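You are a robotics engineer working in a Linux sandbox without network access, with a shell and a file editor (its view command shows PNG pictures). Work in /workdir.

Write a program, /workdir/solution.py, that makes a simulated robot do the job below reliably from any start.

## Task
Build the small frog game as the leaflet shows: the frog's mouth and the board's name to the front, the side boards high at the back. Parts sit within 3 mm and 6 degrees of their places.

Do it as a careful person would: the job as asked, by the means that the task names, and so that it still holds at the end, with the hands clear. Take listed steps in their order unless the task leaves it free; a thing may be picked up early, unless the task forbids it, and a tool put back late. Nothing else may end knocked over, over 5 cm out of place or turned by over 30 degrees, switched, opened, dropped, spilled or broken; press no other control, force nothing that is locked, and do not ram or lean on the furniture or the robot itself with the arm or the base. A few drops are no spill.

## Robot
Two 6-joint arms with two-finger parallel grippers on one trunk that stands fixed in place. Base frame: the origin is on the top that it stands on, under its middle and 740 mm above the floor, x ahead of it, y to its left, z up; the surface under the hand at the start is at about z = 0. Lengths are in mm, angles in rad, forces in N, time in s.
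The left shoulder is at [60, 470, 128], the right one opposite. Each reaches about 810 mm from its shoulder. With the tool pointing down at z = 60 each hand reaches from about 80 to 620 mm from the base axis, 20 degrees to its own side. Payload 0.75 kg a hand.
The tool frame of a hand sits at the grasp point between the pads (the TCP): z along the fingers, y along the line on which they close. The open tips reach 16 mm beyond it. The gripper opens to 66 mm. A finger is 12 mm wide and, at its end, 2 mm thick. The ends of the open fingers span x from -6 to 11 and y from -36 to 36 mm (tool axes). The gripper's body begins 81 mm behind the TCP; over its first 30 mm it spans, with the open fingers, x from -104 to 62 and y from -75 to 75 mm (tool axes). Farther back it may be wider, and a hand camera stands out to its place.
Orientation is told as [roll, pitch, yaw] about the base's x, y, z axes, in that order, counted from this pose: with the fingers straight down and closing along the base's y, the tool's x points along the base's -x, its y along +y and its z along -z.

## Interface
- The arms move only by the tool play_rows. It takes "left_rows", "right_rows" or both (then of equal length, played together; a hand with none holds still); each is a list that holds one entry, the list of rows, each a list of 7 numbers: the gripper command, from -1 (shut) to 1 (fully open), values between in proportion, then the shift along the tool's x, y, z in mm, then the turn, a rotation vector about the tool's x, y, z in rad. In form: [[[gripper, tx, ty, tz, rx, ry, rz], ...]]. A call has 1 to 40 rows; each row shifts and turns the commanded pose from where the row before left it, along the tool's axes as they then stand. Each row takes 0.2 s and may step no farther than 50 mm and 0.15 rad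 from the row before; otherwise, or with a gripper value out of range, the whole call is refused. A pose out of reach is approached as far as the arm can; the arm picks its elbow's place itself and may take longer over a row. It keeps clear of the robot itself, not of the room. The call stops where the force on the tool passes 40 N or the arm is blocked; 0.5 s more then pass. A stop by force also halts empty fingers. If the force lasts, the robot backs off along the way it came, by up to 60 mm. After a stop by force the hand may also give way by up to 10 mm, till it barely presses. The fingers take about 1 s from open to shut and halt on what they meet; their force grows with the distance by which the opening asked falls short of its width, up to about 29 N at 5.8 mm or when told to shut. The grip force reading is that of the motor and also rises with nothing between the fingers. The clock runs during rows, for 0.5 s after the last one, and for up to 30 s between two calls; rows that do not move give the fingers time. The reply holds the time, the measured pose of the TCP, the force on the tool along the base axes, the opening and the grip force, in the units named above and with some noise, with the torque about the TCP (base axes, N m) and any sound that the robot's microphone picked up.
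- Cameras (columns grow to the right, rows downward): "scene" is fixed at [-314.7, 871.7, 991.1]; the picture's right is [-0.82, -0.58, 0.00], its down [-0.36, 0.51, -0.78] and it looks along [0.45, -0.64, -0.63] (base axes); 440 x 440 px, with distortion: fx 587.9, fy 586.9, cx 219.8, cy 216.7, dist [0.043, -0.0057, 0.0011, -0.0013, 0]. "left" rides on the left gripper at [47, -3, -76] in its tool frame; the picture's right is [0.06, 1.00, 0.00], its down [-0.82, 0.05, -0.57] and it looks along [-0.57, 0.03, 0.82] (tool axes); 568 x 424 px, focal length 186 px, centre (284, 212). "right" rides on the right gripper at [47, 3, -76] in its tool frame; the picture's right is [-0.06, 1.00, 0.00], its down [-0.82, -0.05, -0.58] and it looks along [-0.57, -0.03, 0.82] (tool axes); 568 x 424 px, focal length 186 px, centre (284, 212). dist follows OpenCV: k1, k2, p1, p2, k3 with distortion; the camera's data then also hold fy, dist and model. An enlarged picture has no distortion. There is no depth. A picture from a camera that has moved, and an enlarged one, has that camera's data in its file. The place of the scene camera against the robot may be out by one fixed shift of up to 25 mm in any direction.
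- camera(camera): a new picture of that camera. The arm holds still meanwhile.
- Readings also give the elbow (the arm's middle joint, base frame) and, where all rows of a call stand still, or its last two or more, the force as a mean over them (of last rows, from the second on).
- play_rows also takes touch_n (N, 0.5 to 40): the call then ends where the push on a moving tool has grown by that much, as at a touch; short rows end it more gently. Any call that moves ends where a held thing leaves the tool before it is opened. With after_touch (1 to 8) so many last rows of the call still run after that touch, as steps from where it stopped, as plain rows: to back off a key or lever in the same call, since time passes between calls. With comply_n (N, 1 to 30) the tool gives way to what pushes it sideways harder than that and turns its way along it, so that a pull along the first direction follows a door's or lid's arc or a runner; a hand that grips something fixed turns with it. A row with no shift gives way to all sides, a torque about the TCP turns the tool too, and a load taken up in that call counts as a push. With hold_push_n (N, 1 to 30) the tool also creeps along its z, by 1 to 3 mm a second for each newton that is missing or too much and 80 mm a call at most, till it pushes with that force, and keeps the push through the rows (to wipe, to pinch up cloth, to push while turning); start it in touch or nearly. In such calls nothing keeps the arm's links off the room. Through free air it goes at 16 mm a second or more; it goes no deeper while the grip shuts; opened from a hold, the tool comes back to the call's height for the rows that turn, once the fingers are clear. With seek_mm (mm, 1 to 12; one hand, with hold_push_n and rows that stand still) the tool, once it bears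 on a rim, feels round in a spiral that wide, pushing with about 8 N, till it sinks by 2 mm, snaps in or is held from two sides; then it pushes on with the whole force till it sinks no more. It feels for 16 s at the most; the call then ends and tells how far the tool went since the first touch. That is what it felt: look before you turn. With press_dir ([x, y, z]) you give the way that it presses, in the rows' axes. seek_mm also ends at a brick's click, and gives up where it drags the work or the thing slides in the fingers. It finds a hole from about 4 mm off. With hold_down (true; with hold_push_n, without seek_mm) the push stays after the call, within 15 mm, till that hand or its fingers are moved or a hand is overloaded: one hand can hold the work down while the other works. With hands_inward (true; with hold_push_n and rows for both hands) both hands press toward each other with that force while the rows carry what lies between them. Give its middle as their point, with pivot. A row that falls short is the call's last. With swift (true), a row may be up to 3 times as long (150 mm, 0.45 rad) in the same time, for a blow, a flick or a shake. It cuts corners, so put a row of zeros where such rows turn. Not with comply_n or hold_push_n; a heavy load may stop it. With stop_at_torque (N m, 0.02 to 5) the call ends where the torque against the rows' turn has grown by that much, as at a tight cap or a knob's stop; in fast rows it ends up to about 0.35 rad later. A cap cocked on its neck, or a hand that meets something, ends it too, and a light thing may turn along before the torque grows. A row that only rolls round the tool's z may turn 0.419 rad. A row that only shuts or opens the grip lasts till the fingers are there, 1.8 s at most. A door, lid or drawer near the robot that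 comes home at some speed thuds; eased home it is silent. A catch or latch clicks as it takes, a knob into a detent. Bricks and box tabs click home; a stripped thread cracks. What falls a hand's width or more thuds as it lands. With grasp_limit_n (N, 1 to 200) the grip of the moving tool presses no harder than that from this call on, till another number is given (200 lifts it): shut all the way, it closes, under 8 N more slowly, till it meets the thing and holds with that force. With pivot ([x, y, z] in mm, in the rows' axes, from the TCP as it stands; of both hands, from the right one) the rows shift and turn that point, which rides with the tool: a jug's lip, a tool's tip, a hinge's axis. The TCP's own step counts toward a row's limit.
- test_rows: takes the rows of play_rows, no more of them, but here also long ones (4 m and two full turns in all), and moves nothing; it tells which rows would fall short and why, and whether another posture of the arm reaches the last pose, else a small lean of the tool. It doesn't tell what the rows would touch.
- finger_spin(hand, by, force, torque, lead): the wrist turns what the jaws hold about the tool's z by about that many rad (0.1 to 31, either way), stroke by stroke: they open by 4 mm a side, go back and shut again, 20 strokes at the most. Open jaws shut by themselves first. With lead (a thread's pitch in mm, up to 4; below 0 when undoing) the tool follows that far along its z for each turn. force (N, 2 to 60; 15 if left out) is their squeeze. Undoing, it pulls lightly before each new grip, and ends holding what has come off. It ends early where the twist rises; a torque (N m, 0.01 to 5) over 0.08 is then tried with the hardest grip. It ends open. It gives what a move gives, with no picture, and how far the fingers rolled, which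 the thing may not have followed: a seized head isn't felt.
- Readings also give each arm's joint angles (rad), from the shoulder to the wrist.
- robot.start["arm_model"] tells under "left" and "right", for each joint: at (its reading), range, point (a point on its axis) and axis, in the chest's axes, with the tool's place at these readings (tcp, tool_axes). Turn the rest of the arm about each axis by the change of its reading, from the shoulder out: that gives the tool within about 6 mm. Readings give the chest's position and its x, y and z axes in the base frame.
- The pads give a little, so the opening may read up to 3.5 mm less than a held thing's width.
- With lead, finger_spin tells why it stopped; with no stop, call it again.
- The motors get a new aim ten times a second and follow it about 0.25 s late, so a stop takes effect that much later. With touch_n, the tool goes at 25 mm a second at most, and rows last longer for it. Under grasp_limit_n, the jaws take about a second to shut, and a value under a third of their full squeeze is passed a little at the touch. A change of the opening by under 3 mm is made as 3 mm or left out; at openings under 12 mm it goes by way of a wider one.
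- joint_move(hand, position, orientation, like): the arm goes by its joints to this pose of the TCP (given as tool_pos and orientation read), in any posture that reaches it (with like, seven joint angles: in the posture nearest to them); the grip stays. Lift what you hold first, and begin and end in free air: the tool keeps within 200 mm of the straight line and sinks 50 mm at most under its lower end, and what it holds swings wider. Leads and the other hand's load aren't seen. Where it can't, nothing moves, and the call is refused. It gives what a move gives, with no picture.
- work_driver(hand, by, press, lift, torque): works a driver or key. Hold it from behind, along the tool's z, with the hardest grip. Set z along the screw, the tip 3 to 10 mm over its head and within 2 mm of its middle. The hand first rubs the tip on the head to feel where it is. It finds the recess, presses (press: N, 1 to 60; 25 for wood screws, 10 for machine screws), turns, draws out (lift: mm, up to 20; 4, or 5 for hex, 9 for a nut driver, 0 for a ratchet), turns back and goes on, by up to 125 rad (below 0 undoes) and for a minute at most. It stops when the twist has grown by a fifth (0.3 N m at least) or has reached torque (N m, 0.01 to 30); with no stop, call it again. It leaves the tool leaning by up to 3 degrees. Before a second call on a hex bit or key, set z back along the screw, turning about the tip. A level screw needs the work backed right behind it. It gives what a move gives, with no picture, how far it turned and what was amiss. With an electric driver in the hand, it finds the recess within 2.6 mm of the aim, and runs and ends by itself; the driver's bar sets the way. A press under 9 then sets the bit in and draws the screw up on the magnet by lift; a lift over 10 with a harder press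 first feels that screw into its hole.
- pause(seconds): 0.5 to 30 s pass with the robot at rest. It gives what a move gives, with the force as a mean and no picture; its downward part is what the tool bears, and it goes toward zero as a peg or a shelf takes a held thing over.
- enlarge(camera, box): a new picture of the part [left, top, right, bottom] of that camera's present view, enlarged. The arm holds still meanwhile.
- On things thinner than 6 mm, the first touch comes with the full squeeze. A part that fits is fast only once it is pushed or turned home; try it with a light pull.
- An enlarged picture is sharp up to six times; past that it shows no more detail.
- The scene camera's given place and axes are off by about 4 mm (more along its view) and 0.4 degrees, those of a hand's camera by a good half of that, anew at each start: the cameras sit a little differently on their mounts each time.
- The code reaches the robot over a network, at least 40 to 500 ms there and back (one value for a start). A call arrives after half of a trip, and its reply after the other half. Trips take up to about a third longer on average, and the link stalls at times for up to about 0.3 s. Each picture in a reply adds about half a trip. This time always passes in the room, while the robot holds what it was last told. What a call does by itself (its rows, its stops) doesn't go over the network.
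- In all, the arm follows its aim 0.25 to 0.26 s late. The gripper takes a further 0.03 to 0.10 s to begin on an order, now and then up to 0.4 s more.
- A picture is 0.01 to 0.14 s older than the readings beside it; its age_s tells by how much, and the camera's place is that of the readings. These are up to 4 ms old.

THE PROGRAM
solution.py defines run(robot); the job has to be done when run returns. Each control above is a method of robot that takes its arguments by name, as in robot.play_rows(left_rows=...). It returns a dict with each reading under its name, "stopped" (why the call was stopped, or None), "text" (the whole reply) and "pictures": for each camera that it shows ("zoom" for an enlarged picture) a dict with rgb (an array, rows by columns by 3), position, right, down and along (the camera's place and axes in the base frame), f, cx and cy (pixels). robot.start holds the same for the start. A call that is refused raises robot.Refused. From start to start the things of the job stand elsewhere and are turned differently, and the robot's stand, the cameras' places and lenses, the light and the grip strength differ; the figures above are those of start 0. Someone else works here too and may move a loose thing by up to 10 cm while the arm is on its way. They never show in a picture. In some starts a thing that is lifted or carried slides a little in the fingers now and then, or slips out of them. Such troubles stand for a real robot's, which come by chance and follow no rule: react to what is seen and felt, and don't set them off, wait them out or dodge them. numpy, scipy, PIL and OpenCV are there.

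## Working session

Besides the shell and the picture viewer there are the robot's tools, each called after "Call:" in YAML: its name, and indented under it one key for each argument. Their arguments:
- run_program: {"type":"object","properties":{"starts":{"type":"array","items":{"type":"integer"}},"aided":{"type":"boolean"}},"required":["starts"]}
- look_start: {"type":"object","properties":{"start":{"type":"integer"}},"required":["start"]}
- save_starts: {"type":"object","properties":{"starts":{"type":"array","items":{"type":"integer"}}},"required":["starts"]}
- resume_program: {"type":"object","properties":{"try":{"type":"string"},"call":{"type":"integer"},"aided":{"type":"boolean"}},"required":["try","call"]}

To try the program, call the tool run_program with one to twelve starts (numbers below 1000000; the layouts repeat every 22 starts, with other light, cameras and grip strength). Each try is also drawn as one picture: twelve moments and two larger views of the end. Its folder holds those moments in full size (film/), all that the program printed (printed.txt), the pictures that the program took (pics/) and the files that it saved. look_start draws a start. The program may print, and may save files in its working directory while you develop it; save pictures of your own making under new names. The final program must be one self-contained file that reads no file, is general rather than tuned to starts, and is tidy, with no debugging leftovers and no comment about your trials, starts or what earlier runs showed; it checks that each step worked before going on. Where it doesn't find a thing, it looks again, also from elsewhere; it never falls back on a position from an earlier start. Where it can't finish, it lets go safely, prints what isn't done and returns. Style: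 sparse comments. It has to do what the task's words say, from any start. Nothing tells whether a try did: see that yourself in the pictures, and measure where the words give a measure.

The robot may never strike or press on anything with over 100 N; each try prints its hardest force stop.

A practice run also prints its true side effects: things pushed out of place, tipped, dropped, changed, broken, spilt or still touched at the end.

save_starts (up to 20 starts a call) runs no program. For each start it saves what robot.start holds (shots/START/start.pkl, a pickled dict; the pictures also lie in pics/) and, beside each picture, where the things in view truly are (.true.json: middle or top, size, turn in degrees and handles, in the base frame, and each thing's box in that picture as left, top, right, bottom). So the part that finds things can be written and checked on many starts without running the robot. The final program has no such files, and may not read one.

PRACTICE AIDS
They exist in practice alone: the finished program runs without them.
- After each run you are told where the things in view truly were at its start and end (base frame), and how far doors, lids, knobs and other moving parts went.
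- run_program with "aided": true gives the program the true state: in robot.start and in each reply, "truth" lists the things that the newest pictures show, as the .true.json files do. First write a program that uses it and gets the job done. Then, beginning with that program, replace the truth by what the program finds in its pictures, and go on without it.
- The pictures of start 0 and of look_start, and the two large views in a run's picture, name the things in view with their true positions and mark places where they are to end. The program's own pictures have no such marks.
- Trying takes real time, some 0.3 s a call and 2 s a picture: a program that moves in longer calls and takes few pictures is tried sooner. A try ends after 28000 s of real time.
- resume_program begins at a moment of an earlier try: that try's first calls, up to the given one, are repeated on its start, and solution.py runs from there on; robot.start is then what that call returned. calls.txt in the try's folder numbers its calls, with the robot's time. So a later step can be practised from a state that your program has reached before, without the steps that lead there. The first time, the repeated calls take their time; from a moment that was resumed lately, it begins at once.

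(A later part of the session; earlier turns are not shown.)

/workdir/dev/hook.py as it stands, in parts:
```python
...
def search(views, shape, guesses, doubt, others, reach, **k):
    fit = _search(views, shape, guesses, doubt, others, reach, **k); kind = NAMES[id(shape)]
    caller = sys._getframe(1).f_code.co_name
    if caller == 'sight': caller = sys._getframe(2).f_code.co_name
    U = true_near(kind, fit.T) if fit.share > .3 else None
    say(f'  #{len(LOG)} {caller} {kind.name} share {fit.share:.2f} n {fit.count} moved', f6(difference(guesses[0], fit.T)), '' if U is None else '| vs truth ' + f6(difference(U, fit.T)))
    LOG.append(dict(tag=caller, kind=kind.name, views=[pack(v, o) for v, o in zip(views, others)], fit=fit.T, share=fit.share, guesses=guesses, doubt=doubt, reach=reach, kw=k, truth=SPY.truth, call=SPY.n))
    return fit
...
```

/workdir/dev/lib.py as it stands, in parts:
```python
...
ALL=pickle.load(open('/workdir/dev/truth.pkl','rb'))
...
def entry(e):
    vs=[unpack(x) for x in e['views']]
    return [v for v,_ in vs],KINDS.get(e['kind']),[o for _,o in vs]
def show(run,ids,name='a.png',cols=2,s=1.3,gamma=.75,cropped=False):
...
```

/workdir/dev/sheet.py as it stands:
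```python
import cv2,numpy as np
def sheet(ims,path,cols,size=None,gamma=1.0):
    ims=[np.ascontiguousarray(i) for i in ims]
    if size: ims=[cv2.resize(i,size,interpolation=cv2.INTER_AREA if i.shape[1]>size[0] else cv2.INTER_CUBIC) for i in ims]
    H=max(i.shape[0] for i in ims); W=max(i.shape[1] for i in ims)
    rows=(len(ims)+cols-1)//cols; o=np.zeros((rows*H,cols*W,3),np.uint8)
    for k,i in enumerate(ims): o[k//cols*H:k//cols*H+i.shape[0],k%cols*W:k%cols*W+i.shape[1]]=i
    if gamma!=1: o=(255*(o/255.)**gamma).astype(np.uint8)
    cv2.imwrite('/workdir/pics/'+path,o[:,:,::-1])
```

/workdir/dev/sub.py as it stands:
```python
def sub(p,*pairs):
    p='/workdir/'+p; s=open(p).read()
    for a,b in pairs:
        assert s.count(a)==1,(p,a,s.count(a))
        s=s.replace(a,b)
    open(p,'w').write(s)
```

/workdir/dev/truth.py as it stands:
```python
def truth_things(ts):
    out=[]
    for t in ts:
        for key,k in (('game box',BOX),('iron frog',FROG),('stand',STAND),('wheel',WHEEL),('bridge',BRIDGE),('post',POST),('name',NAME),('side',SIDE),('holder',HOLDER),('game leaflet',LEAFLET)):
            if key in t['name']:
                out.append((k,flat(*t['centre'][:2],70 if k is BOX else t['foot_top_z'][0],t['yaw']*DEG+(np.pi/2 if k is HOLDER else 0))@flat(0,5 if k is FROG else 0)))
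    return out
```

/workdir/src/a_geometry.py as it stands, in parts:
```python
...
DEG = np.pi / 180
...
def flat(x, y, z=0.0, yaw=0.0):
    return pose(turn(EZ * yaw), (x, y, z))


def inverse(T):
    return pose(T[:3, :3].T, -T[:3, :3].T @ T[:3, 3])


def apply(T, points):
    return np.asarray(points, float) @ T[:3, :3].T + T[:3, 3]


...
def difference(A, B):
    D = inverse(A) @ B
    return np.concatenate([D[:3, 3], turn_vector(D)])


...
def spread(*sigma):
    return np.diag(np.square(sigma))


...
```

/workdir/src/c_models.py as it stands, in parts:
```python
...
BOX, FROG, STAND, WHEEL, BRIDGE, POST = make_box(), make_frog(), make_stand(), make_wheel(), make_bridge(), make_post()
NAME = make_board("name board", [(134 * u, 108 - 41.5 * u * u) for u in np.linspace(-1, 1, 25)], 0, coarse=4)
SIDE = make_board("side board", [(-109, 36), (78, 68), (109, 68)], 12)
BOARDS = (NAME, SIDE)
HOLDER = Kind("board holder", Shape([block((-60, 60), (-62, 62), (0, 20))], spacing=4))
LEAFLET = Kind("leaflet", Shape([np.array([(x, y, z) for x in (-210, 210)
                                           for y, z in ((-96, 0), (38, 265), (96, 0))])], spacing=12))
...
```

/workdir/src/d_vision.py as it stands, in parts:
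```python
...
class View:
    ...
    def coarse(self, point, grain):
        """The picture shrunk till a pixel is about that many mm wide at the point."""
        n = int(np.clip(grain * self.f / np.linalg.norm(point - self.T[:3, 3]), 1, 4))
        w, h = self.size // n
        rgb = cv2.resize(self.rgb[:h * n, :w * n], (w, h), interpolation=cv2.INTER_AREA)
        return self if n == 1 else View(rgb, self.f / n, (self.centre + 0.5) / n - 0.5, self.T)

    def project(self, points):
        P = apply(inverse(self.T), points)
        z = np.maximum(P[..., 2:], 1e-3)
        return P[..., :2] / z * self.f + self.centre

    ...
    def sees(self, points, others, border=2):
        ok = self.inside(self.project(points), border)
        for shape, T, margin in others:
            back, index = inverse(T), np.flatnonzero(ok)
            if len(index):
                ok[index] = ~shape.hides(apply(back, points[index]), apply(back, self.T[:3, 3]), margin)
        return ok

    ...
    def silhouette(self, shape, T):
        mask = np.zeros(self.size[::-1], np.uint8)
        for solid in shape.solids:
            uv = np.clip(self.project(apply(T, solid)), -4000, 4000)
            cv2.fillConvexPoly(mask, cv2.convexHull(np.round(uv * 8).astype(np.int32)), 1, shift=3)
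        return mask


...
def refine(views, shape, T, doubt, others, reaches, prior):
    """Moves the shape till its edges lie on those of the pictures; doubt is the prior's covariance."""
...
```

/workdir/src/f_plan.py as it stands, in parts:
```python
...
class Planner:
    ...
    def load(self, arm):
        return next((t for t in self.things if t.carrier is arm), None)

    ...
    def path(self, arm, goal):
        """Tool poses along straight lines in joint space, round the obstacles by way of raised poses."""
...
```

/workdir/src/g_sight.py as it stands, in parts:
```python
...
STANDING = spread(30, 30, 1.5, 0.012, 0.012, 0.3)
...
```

```bash
cd /workdir
grep -h SURVEY runs/021_*/log.txt | cut -c1-90; cat > dev/x_col.py <<'P'
import sys; sys.path.insert(0,'/workdir/dev')
from lib import *
M=np.float32([[1/3,1,0],[1/3,-1,1],[1/3,0,-1]])
runs=sorted(r.split('/')[-1] for r in glob.glob('/workdir/runs/021_*'))+['017_start1','017_start2','017_start4']
out={}
for run in runs[int(sys.argv[1])::2]:
    L=pickle.load(open(f'/workdir/runs/{run}/log.pkl','rb')); s=int(run.split('start')[1]); TT=truth_things(ALL[s])
    for i,e in enumerate(L):
        if e['tag']!='tile': continue
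        (v,),_,(oth,)=entry(e); H=np.log(v.soft)@M
        cover=np.zeros(v.size[::-1],np.uint8)
        for sh,T,m in oth:
            if (apply(inverse(v.T)@T,sh.corners)[:,2]>5).any(): cover|=v.silhouette(sh,T)
        for k,T in TT:
            if k in (BOX,HOLDER,LEAFLET): continue
            P=apply(T,k.shape.corners)
            if v.sees(P,oth).mean()<(.95 if k not in BOARDS else .6): continue
            f=search([v],k.shape,[T],STANDING,[oth+[(K.bulk,U,0) for K,U in TT if U is not T and K in (NAME,SIDE,HOLDER,POST,FROG)]],18)
            if f.share<.55: continue
            m=cv2.erode(v.silhouette(k.shape,f.T),np.ones((3,3)))>0
            c=v.project(apply(T,k.shape.middle)).astype(int); w=H[max(c[1]-90,0):c[1]+90,max(c[0]-90,0):c[0]+90][cover[max(c[1]-90,0):c[1]+90,max(c[0]-90,0):c[0]+90]==0]
            if len(w)<100 or not m.any(): continue
            out.setdefault(k.name,[]).append((s,i,*np.median(H[m],axis=0),*np.median(w,axis=0),f.share,f.count))
pickle.dump(out,open(f'/tmp/col{sys.argv[1]}.pkl','wb'))
P
(python dev/x_col.py 0 & python dev/x_col.py 1; wait); python - <<'P'
import pickle,numpy as np
np.set_printoptions(precision=2,suppress=True,linewidth=200)
A=[pickle.load(open(f'/tmp/col{i}.pkl','rb')) for i in (0,1)]
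for k in A[0]:
    d=np.array(A[0][k]+A[1][k]); q=[0,10,50,90,100]
    print(k,len(d))
    for n,c in (('L',d[:,2]),('a',d[:,3]),('b',d[:,4]),('dL',d[:,2]-d[:,5]),('da',d[:,3]-d[:,6]),('db',d[:,4]-d[:,7]),('sh',d[:,8]),('n',d[:,9])): print('  ',n,np.percentile(c,q),end='')
    print()
d=np.vstack([A[i][k] for i in (0,1) for k in ('post','bridge')]); print('bg',np.percentile(d[:,5:8],[0,10,50,90,100],axis=0).T)
P
```

```text
[77] SURVEY box [-1.6  3.2  0. ] [0.  0.  0.7]
[77] SURVEY leaflet [-25.9  -8.8   0. ] [0.  0.  0.4]
[76] SURVEY box [-1.2  2.6  0. ] [0.  0.  0.1]
[76] SURVEY leaflet [-6.2 12.5  0. ] [0.  0.  0.8]
[67] SURVEY box [1.3 5.1 0. ] [0.  0.  0.1]
[67] SURVEY leaflet [ 2.6 13.1  0. ] [ 0.   0.  -0.6]
[72] SURVEY box [78.6 53.8  0. ] [ 0.   0.  89.9]
[72] SURVEY leaflet [4.7 9.1 0. ] [0.  0.  1.1]
[74] SURVEY box [-2.7  3.2  0. ] [0.  0.  0.6]
[74] SURVEY leaflet [-25.9  23.9   0. ] [0.  0.  1.8]
[67] SURVEY box [-3.9  0.1  0. ] [ 0.   0.  -0.2]
[67] SURVEY leaflet [-9.1 -5.5  0. ] [0.  0.  1.6]
[69] SURVEY box [3.9 1.  0. ] [ 0.   0.  -0.5]
[69] SURVEY leaflet [2.2 0.  0. ] [ 0.   0.  -1.8]
[67] SURVEY box [-1.6 -0.3  0. ] [ 0.  0. -0.]
[67] SURVEY leaflet [ 2.  16.3  0. ] [ 0.   0.  -0.4]
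[70] SURVEY box [-1. -6.  0.] [0.  0.  0.3]
[70] SURVEY leaflet [22.1 18.9  0. ] [0.  0.  0.8]
[76] SURVEY box [-2.  -1.2  0. ] [ 0.   0.  -0.1]
[76] SURVEY leaflet [1.4 9.  0. ] [0. 0. 0.]
[66] SURVEY box [-1.8  2.9  0. ] [ 0.   0.  -0.1]
[66] SURVEY leaflet [12.4 -8.   0. ] [0. 0. 0.]
[71] SURVEY box [ 2.3 -1.4  0. ] [0.  0.  0.1]
[71] SURVEY leaflet [2.5 5.7 0. ] [0.  0.  0.3]Traceback (most recent call last):
  File "<stdin>", line 9, in <module>
KeyError: 'post'
```

```bash
cd /workdir && python - <<'P'
import sys; sys.path.insert(0,'dev')
from sub import sub
sub('src/d_vision.py',("""            uv = np.clip(self.project(apply(T, solid)), -4000, 4000)
            cv2.fillConvexPoly(mask, cv2.convexHull(np.round(uv * 8).astype(np.int32)), 1, shift=3)
""","""            if apply(inverse(self.T) @ T, solid)[:, 2].min() > 1:
                uv = np.clip(self.project(apply(T, solid)), -20000, 20000)
                cv2.fillConvexPoly(mask, cv2.convexHull(np.round(uv * 8).astype(np.int32)), 1, shift=3)
"""))
from lib import *
show('021_start14',[0,1,2,3],cols=2)
P
head -40 runs/021_start14/log.txt | cut -c1-150; grep -h "sweep box" runs/021_*/log.txt | cut -c1-40; (python dev/x_col.py 0 & python dev/x_col.py 1; wait); cat > dev/x_col2.py <<'P'
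import pickle,numpy as np
np.set_printoptions(precision=2,suppress=True,linewidth=200)
A=[pickle.load(open(f'/tmp/col{i}.pkl','rb')) for i in (0,1)]
for k in A[0]:
    d=np.array(A[0][k]+A[1][k]); q=[0,10,50,90,100]
    print(k,len(d))
    for n,c in (('L',d[:,2]),('a',d[:,3]),('b',d[:,4]),('dL',d[:,2]-d[:,5]),('da',d[:,3]-d[:,6]),('db',d[:,4]-d[:,7]),('sh',d[:,8]),('n',d[:,9])): print('  ',n,np.percentile(c,q),end='')
    print()
d=np.vstack([A[i][k] for i in (0,1) for k in ('post','bridge')]); print('bg',np.percentile(d[:,5:8],[0,10,50,90,100],axis=0).T)
P
python dev/x_col2.py
```

```text
[1]  travel left [290.1 470.  270. ] off [-2.9  2.8 -6.1] [0.2 0.1 0.4]
[2]  travel right [ 290.1 -470.   270. ] off [-1.9  2.2 -0.7] [0.  0.2 0. ]
[3]   #0 sweep box share 0.62 n 147 moved [ 68.4 261.3   4.2] [ -0.1  -0.3 176.9] | vs truth [78.6 53.8  4.2] [-0.2 -0.1 89.9]
[3]   #1 sweep leaflet share 0.94 n 54 moved [105.6 270.5  -7.9] [ -0.5   0.3 -95.9] 
[4]  travel left [265.3 157.9 244.3] off [ 3.9 -3.3  5.5] [-0.5  0.8 -0. ]
[5]   #2 sight_box box share 0.27 n 516 moved [-14.    5.7  13.2] [-3.9 -1.1  0.3] 
[6]  travel left [239.3 149.4 194.7] off [-0.9 -2.3 -1.6] [-0.2 -0.2 -0.3]
[7]   #3 sight_box box share 0.16 n 450 moved [-0.7 69.8 32.3] [14.2 -3.2  6.9] 
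[8]  travel left [256.1 203.3 191. ] off [-0.9 -1.  -1.8] [ 0.3 -0.   0.3]
[9]   #4 sight_box box share 0.21 n 399 moved [-17.9   1.2  10.2] [ 1.2 -1.6  0.2] 
[10]  travel left [243.2 183.8 224.3] off [ 3.3 -0.5  5.9] [ 0.   1.  -0.3]
[11]   #5 sight_box box share 0.32 n 464 moved [ 3.1 43.  32.7] [ 7.1 -1.8  2.2] | vs truth [35.6 57.  32.7] [ 7.   4.2 91.9]
[12]  travel left [290.1 470.  270. ] off [-4.2  2.5 -3.3] [ 0.  -0.9  0.1]
[13]  travel right [275.9  36.1 226. ] off [ 2.9 -8.3  9.7] [ 1.3  0.8 -0.1]
[14]   #6 sight_box box share 0.26 n 515 moved [-5.9  0.5  7.2] [4.9 4.1 0.7] 
[15]  travel right [178.3  86.8 222.9] off [-1.1  1.6  1.3] [-0.5 -0.4  0.1]
[16]   #7 sight_box box share 0.23 n 527 moved [-26.4  -8.6  17.3] [-2.2  4.5 -0.2] 
[17]  travel right [259.   69.1 188.7] off [-1.8  1.5 -1.8] [-0.2 -0.3 -0.5]
[18]   #8 sight_box box share 0.20 n 425 moved [-16.8  83.2  20.2] [ 6.1  0.3 -4. ] 
[19]  travel right [274.6  52.4 212.2] off [-0.5 -1.9  2.4] [0.2 0.1 0.6]
[20]   #9 sight_box box share 0.23 n 516 moved [-33.5   8.2   0.4] [ 0.4  6.8 -5.1] 
[21]  travel right [ 290.1 -470.   270. ] off [ 2.7 -2.3 -7.6] [-0.1 -1.6 -0.2]
[22]  travel left [308.6 295.6 241.9] off [ 2.9 -3.1  2.4] [ 0.2  0.5 -0.2]
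[23]   #10 tile left [271.5 326.  315.8] 15
[24]  travel left [290.1 470.  270. ] off [-3.4  2.3 -5.9] [ 0.  -0.6  0.3]
[25]  travel right [ 273.  -116.   232.3] off [ 1.9 -2.2  9.9] [ 1.6 -0.4 -0. ]
[26]   #11 tile right [247.6 -93.9 307.7] 14
[27]  travel right [ 290.1 -470.   270. ] off [-1.2 -1.4 -5.5] [-0.2 -1.2  0.5]
[28]  travel left [ 63.  110.8 241.9] off [ 6.1 -4.   5.1] [-0.2  0.8  0. ]
[29]   #12 tile left [ 57.3 162.7 313.5] 14
[30]  travel left [417.4 117.  233.1] off [3.1 3.6 4.7] [-0.4 -0.  -0.1]
[31]   #13 tile left [450.  116.4 314.4] 15
[32]  travel left [290.1 470.  270. ] off [ 0.5  0.7 -7. ] [-0.2 -1.   0.3]
[33]  travel right [ 393.  -116.   232.3] off [4.1 0.5 7.3] [ 1.1 -0.2  0.1]
[34]   #14 tile right [368.4 -91.5 310.6] 15
[35]  travel left [ 63.  230.8 241.9] off [ 3.6 -1.   3.7] [-0.2  0.8  0.1]
[36]   #15 tile left [ 60.4 279.9 314.4] 15
[37]  travel left [152.5 304.1 233.2] off [ 3.4 -0.6 -1.8] [-0.5 -0.5 -0.2]
[38]   #16 tile left [159.6 335.5 320.3] 15
[39]  travel left [419.1 293.7 233.6] off [-2.   3.2  8.2] [ 0.6 -1.1  0. ]
[3]   #0 sweep box share 0.84 n 442 move
[3]   #0 sweep box share 0.83 n 807 move
[3]   #0 sweep box share 0.90 n 365 move
[3]   #0 sweep box share 0.62 n 147 move
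[3]   #0 sweep box share 0.73 n 351 move
[3]   #0 sweep box share 0.74 n 810 move
[3]   #0 sweep box share 0.86 n 821 move
[3]   #0 sweep box share 0.83 n 800 move
[3]   #0 sweep box share 0.84 n 302 move
[3]   #0 sweep box share 0.92 n 674 move
[3]   #0 sweep box share 0.82 n 723 move
[3]   #0 sweep box share 0.90 n 482 move
frog 31
   L [3.74 3.81 4.11 4.41 4.5 ]   a [-0.42 -0.36 -0.32 -0.22 -0.19]   b [1.05 1.12 1.26 1.38 1.47]   dL [-0.49 -0.34 -0.21 -0.06  0.48]   da [-0.54 -0.51 -0.47 -0.39 -0.36]   db [0.45 0.74 0.86 1.04 1.13]   sh [0.69 0.78 0.85 0.89 0.91]   n [224. 333. 352. 402. 416.]
bridge 66
   L [3.23 3.44 3.76 4.1  4.25]   a [-0.05  0.    0.14  0.23  0.32]   b [-0.21 -0.13  0.06  0.22  0.4 ]   dL [-1.25 -1.08 -0.92 -0.69 -0.21]   da [-0.14 -0.09 -0.02  0.05  0.12]   db [-0.39 -0.32 -0.16 -0.06  0.01]   sh [0.66 0.69 0.79 0.92 0.99]   n [133.  140.  221.5 249.  251. ]
name board 15
   L [4.06 4.06 4.27 4.64 4.83]   a [-0.71 -0.55 -0.4  -0.25 -0.06]   b [0.34 0.39 0.53 0.84 1.1 ]   dL [-0.29 -0.    0.03  0.17  0.43]   da [-0.82 -0.78 -0.5  -0.33 -0.22]   db [-0.07 -0.04  0.01  0.13  0.21]   sh [0.57 0.86 0.98 0.99 1.  ]   n [ 75.   82.8 159.  180.  216. ]
side board 70
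   L [3.29 3.44 3.88 4.31 4.57]   a [0.18 0.76 0.96 1.12 1.23]   b [0.17 0.26 0.54 0.84 1.  ]   dL [-0.85 -0.27  0.13  0.52  0.95]   da [0.05 0.32 0.56 0.71 0.96]   db [-0.65 -0.52 -0.08  0.28  0.48]   sh [0.71 0.86 0.98 1.   1.  ]   n [ 30.   46.8  97.  156.  161. ]
paddle wheel 32
   L [3.74 3.95 4.13 4.64 5.46]   a [0.06 0.26 0.33 0.43 0.49]   b [0.21 0.99 1.43 1.6  1.66]   dL [-0.95 -0.76 -0.43 -0.06  0.51]   da [-0.09  0.09  0.18  0.26  0.34]   db [-0.06  0.73  1.17  1.34  1.43]   sh [0.64 0.66 0.78 0.86 0.92]   n [159.  189.7 220.5 255.9 259. ]
post 100
   L [3.76 4.12 4.51 4.99 5.27]   a [0.25 0.3  0.36 0.41 0.45]   b [0.44 0.61 0.72 0.94 1.12]   dL [-0.63 -0.36 -0.03  0.36  1.04]   da [0.03 0.12 0.17 0.23 0.28]   db [0.03 0.32 0.46 0.68 0.89]   sh [0.62 0.72 0.82 0.89 0.94]   n [126.  133.  255.  388.3 406. ]
mill stand 30
   L [3.07 3.38 3.61 4.03 4.21]   a [0.01 0.03 0.2  0.25 0.3 ]   b [-0.21 -0.18  0.06  0.24  0.44]   dL [-1.17 -1.06 -0.86 -0.66 -0.33]   da [-0.08 -0.05  0.01  0.04  0.12]   db [-0.51 -0.34 -0.16 -0.06  0.01]   sh [0.66 0.78 0.83 0.87 0.88]   n [333.  343.6 454.5 508.4 536. ]
bg [[3.68 4.2  4.57 4.91 5.22]
 [0.04 0.12 0.17 0.23 0.28]
 [0.13 0.17 0.24 0.37 0.74]]
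```

View /workdir/pics/a.png

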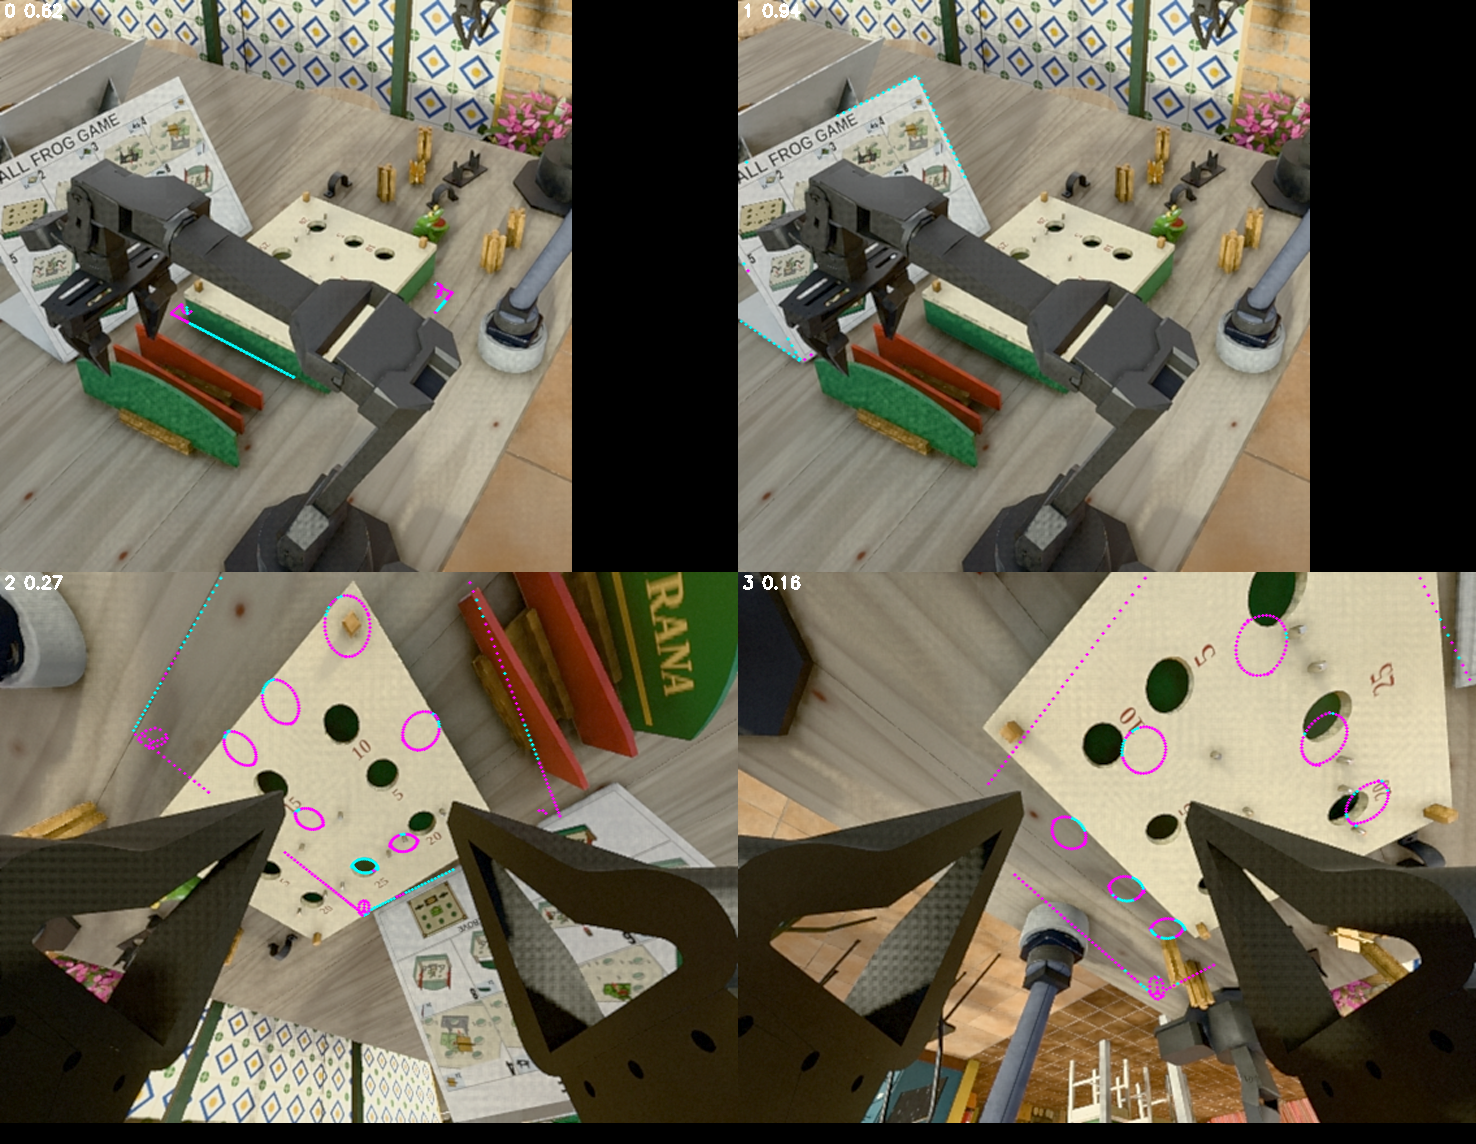

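```bash
cd /workdir && cat > dev/x_box.py <<'P'
import sys; sys.path.insert(0,'/workdir/dev')
from lib import *
runs=sorted(r.split('/')[-1] for r in glob.glob('/workdir/runs/021_*'))
def sweep(views,others,kind,xs,ys,z,doubt,n=48):
    g=[flat(x,y,z,yaw) for x in xs for y in ys for yaw in np.arange(n)*2*np.pi/n]
    return search(views,kind.shape,g,doubt,others,70,keep=12,grain=3)
for run in runs[int(sys.argv[1])::2]:
    L=pickle.load(open(f'/workdir/runs/{run}/log.pkl','rb')); E=[e for e in L if e['tag']=='sight_box']
    TT=truth_things([t for e in L for t in e['truth']]); B=next(T for k,T in TT if k is BOX); F=next(T for k,T in TT if k is LEAFLET)
    t0=time.time(); txt=''
    for e in (E[0],E[4]):
        vs,_,o=entry(e); f=sweep(vs,o,BOX,(200,320,440),(-120,0,120),70,spread(60,60,15,.05,.05,.2)); d=difference(B,f.T)
        txt+=f' box {f.share:.2f} {f.count} {np.linalg.norm(d[:3]):.0f}mm {d[5]/DEG:.0f}deg;'
    print(run,txt,f'{time.time()-t0:.0f}s')
    if '14' in run: continue
    V,O=[],[]
    for e in E:
        (v,),_,(o,)=entry(e); C=B@inverse(e['fit']); v.T=C@v.T; V.append(v); O.append([(s,C@T,m) for s,T,m in o]+[(BOX.bulk,B,0)])
    txt=''; t0=time.time()
    for i in range(len(V)):
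        f=sweep([V[i]],[O[i]],LEAFLET,(540,660),(-120,0,120,240),0,spread(60,60,1,.003,.003,.2))
        g=refine([v.coarse(F[:3,3],3) for v in V],LEAFLET.shape,f.T,spread(60,60,1,.003,.003,.2),O,(8,6,4,3,2),f.T); d=difference(F,g.T)
        txt+=f' | {g.share:.2f} {g.count} {np.linalg.norm(d[:3]):.0f} {d[5]/DEG:.0f}'
    print('  ',txt,f'{time.time()-t0:.0f}s',flush=True)
P
(python dev/x_box.py 0 >/tmp/d1.txt & python dev/x_box.py 1 > /tmp/d2.txt; wait); cat /tmp/d1.txt /tmp/d2.txt
```

```text
021_start0  box 0.33 504 87mm 1deg; box 0.95 569 13mm -1deg; 4s
    | 0.91 322 3 0 | 0.12 305 126 -88 | 0.91 321 3 0 | 0.61 327 4 -180 | 0.60 349 14 -5 | 0.42 309 173 -90 | 0.91 321 3 0 | 0.33 378 120 -110 5s
021_start11  box 0.91 559 14mm 1deg; box 0.55 561 16mm -179deg; 3s
    | 0.33 248 208 -87 | 0.22 230 72 4 | 0.59 247 14 -1 | 0.21 199 141 -76 | 0.27 325 245 -18 | 0.69 217 3 -0 | 0.16 310 56 96 | 0.24 331 203 -44 5s
021_start16  box 0.95 528 5mm -0deg; box 0.93 569 10mm 1deg; 4s
    | 0.77 238 2 0 | 0.23 277 29 -9 | 0.31 284 185 149 | 0.31 163 190 -81 | 0.18 192 200 52 | 0.37 227 25 -6 | 0.17 335 113 -90 | 0.31 240 75 -177 5s
021_start19  box 0.90 564 10mm -1deg; box 0.28 520 158mm -69deg; 4s
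    | 0.87 239 3 -0 | 0.23 312 149 112 | 0.87 239 3 -0 | 0.31 223 54 -15 | 0.88 239 3 -0 | 0.25 252 175 -37 | 0.88 239 3 -0 | 0.48 259 53 180 5s
021_start5  box 0.93 560 11mm 0deg; box 0.91 573 8mm -1deg; 4s
    | 0.79 256 3 0 | 0.30 245 86 114 | 0.81 256 3 0 | 0.23 271 74 149 | 0.79 256 3 0 | 0.16 255 190 -27 | 0.79 256 3 0 | 0.31 288 291 -20 5s
021_start8  box 0.89 588 2mm -4deg; box 0.59 590 28mm -175deg; 4s
    | 0.74 265 2 1 | 0.76 271 2 0 | 0.76 271 2 0 | 0.13 307 174 -103 | 0.68 245 5 -3 | 0.76 271 2 0 | 0.23 338 30 -95 | 0.32 346 192 173 5s
021_start10  box 0.93 570 4mm -2deg; box 0.90 587 5mm 3deg; 4s
    | 0.86 343 3 1 | 0.85 343 3 1 | 0.85 343 3 1 | 0.56 339 69 0 | 0.19 152 153 70 | 0.85 343 3 1 | 0.24 264 35 3 | 0.26 295 140 -52 5s
021_start14  box 0.94 458 12mm 1deg; box 0.68 167 195mm 0deg; 3s
021_start17  box 0.93 564 3mm -1deg; box 0.86 542 13mm 1deg; 4s
    | 0.25 272 215 92 | 0.29 280 173 2 | 0.31 248 113 -175 | 0.32 274 8 -176 | 0.22 167 106 53 | 0.72 236 1 1 | 0.28 176 194 101 | 0.27 282 140 -54 5s
021_start3  box 0.33 507 187mm 0deg; box 0.94 577 15mm -4deg; 4s
    | 0.27 336 79 67 | 0.25 228 81 -173 | 0.78 277 2 -0 | 0.25 276 95 -36 | 0.23 273 32 -11 | 0.79 278 2 -0 | 0.29 291 142 -86 | 0.29 316 149 -96 5s
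021_start7  box 0.92 574 9mm 3deg; box 0.35 517 98mm 4deg; 4s
    | 0.84 315 2 0 | 0.26 266 191 59 | 0.85 313 2 0 | 0.84 315 2 0 | 0.84 315 2 0 | 0.84 315 2 0 | 0.39 459 165 -90 | 0.20 287 208 140 5s
021_start9  box 0.32 567 35mm 178deg; box 0.95 577 6mm -3deg; 4s
    | 0.29 216 214 -83 | 0.76 257 3 0 | 0.24 203 239 -163 | 0.26 264 9 166 | 0.61 248 2 -1 | 0.27 227 64 -17 | 0.15 307 54 86 | 0.26 245 390 56 5s
```

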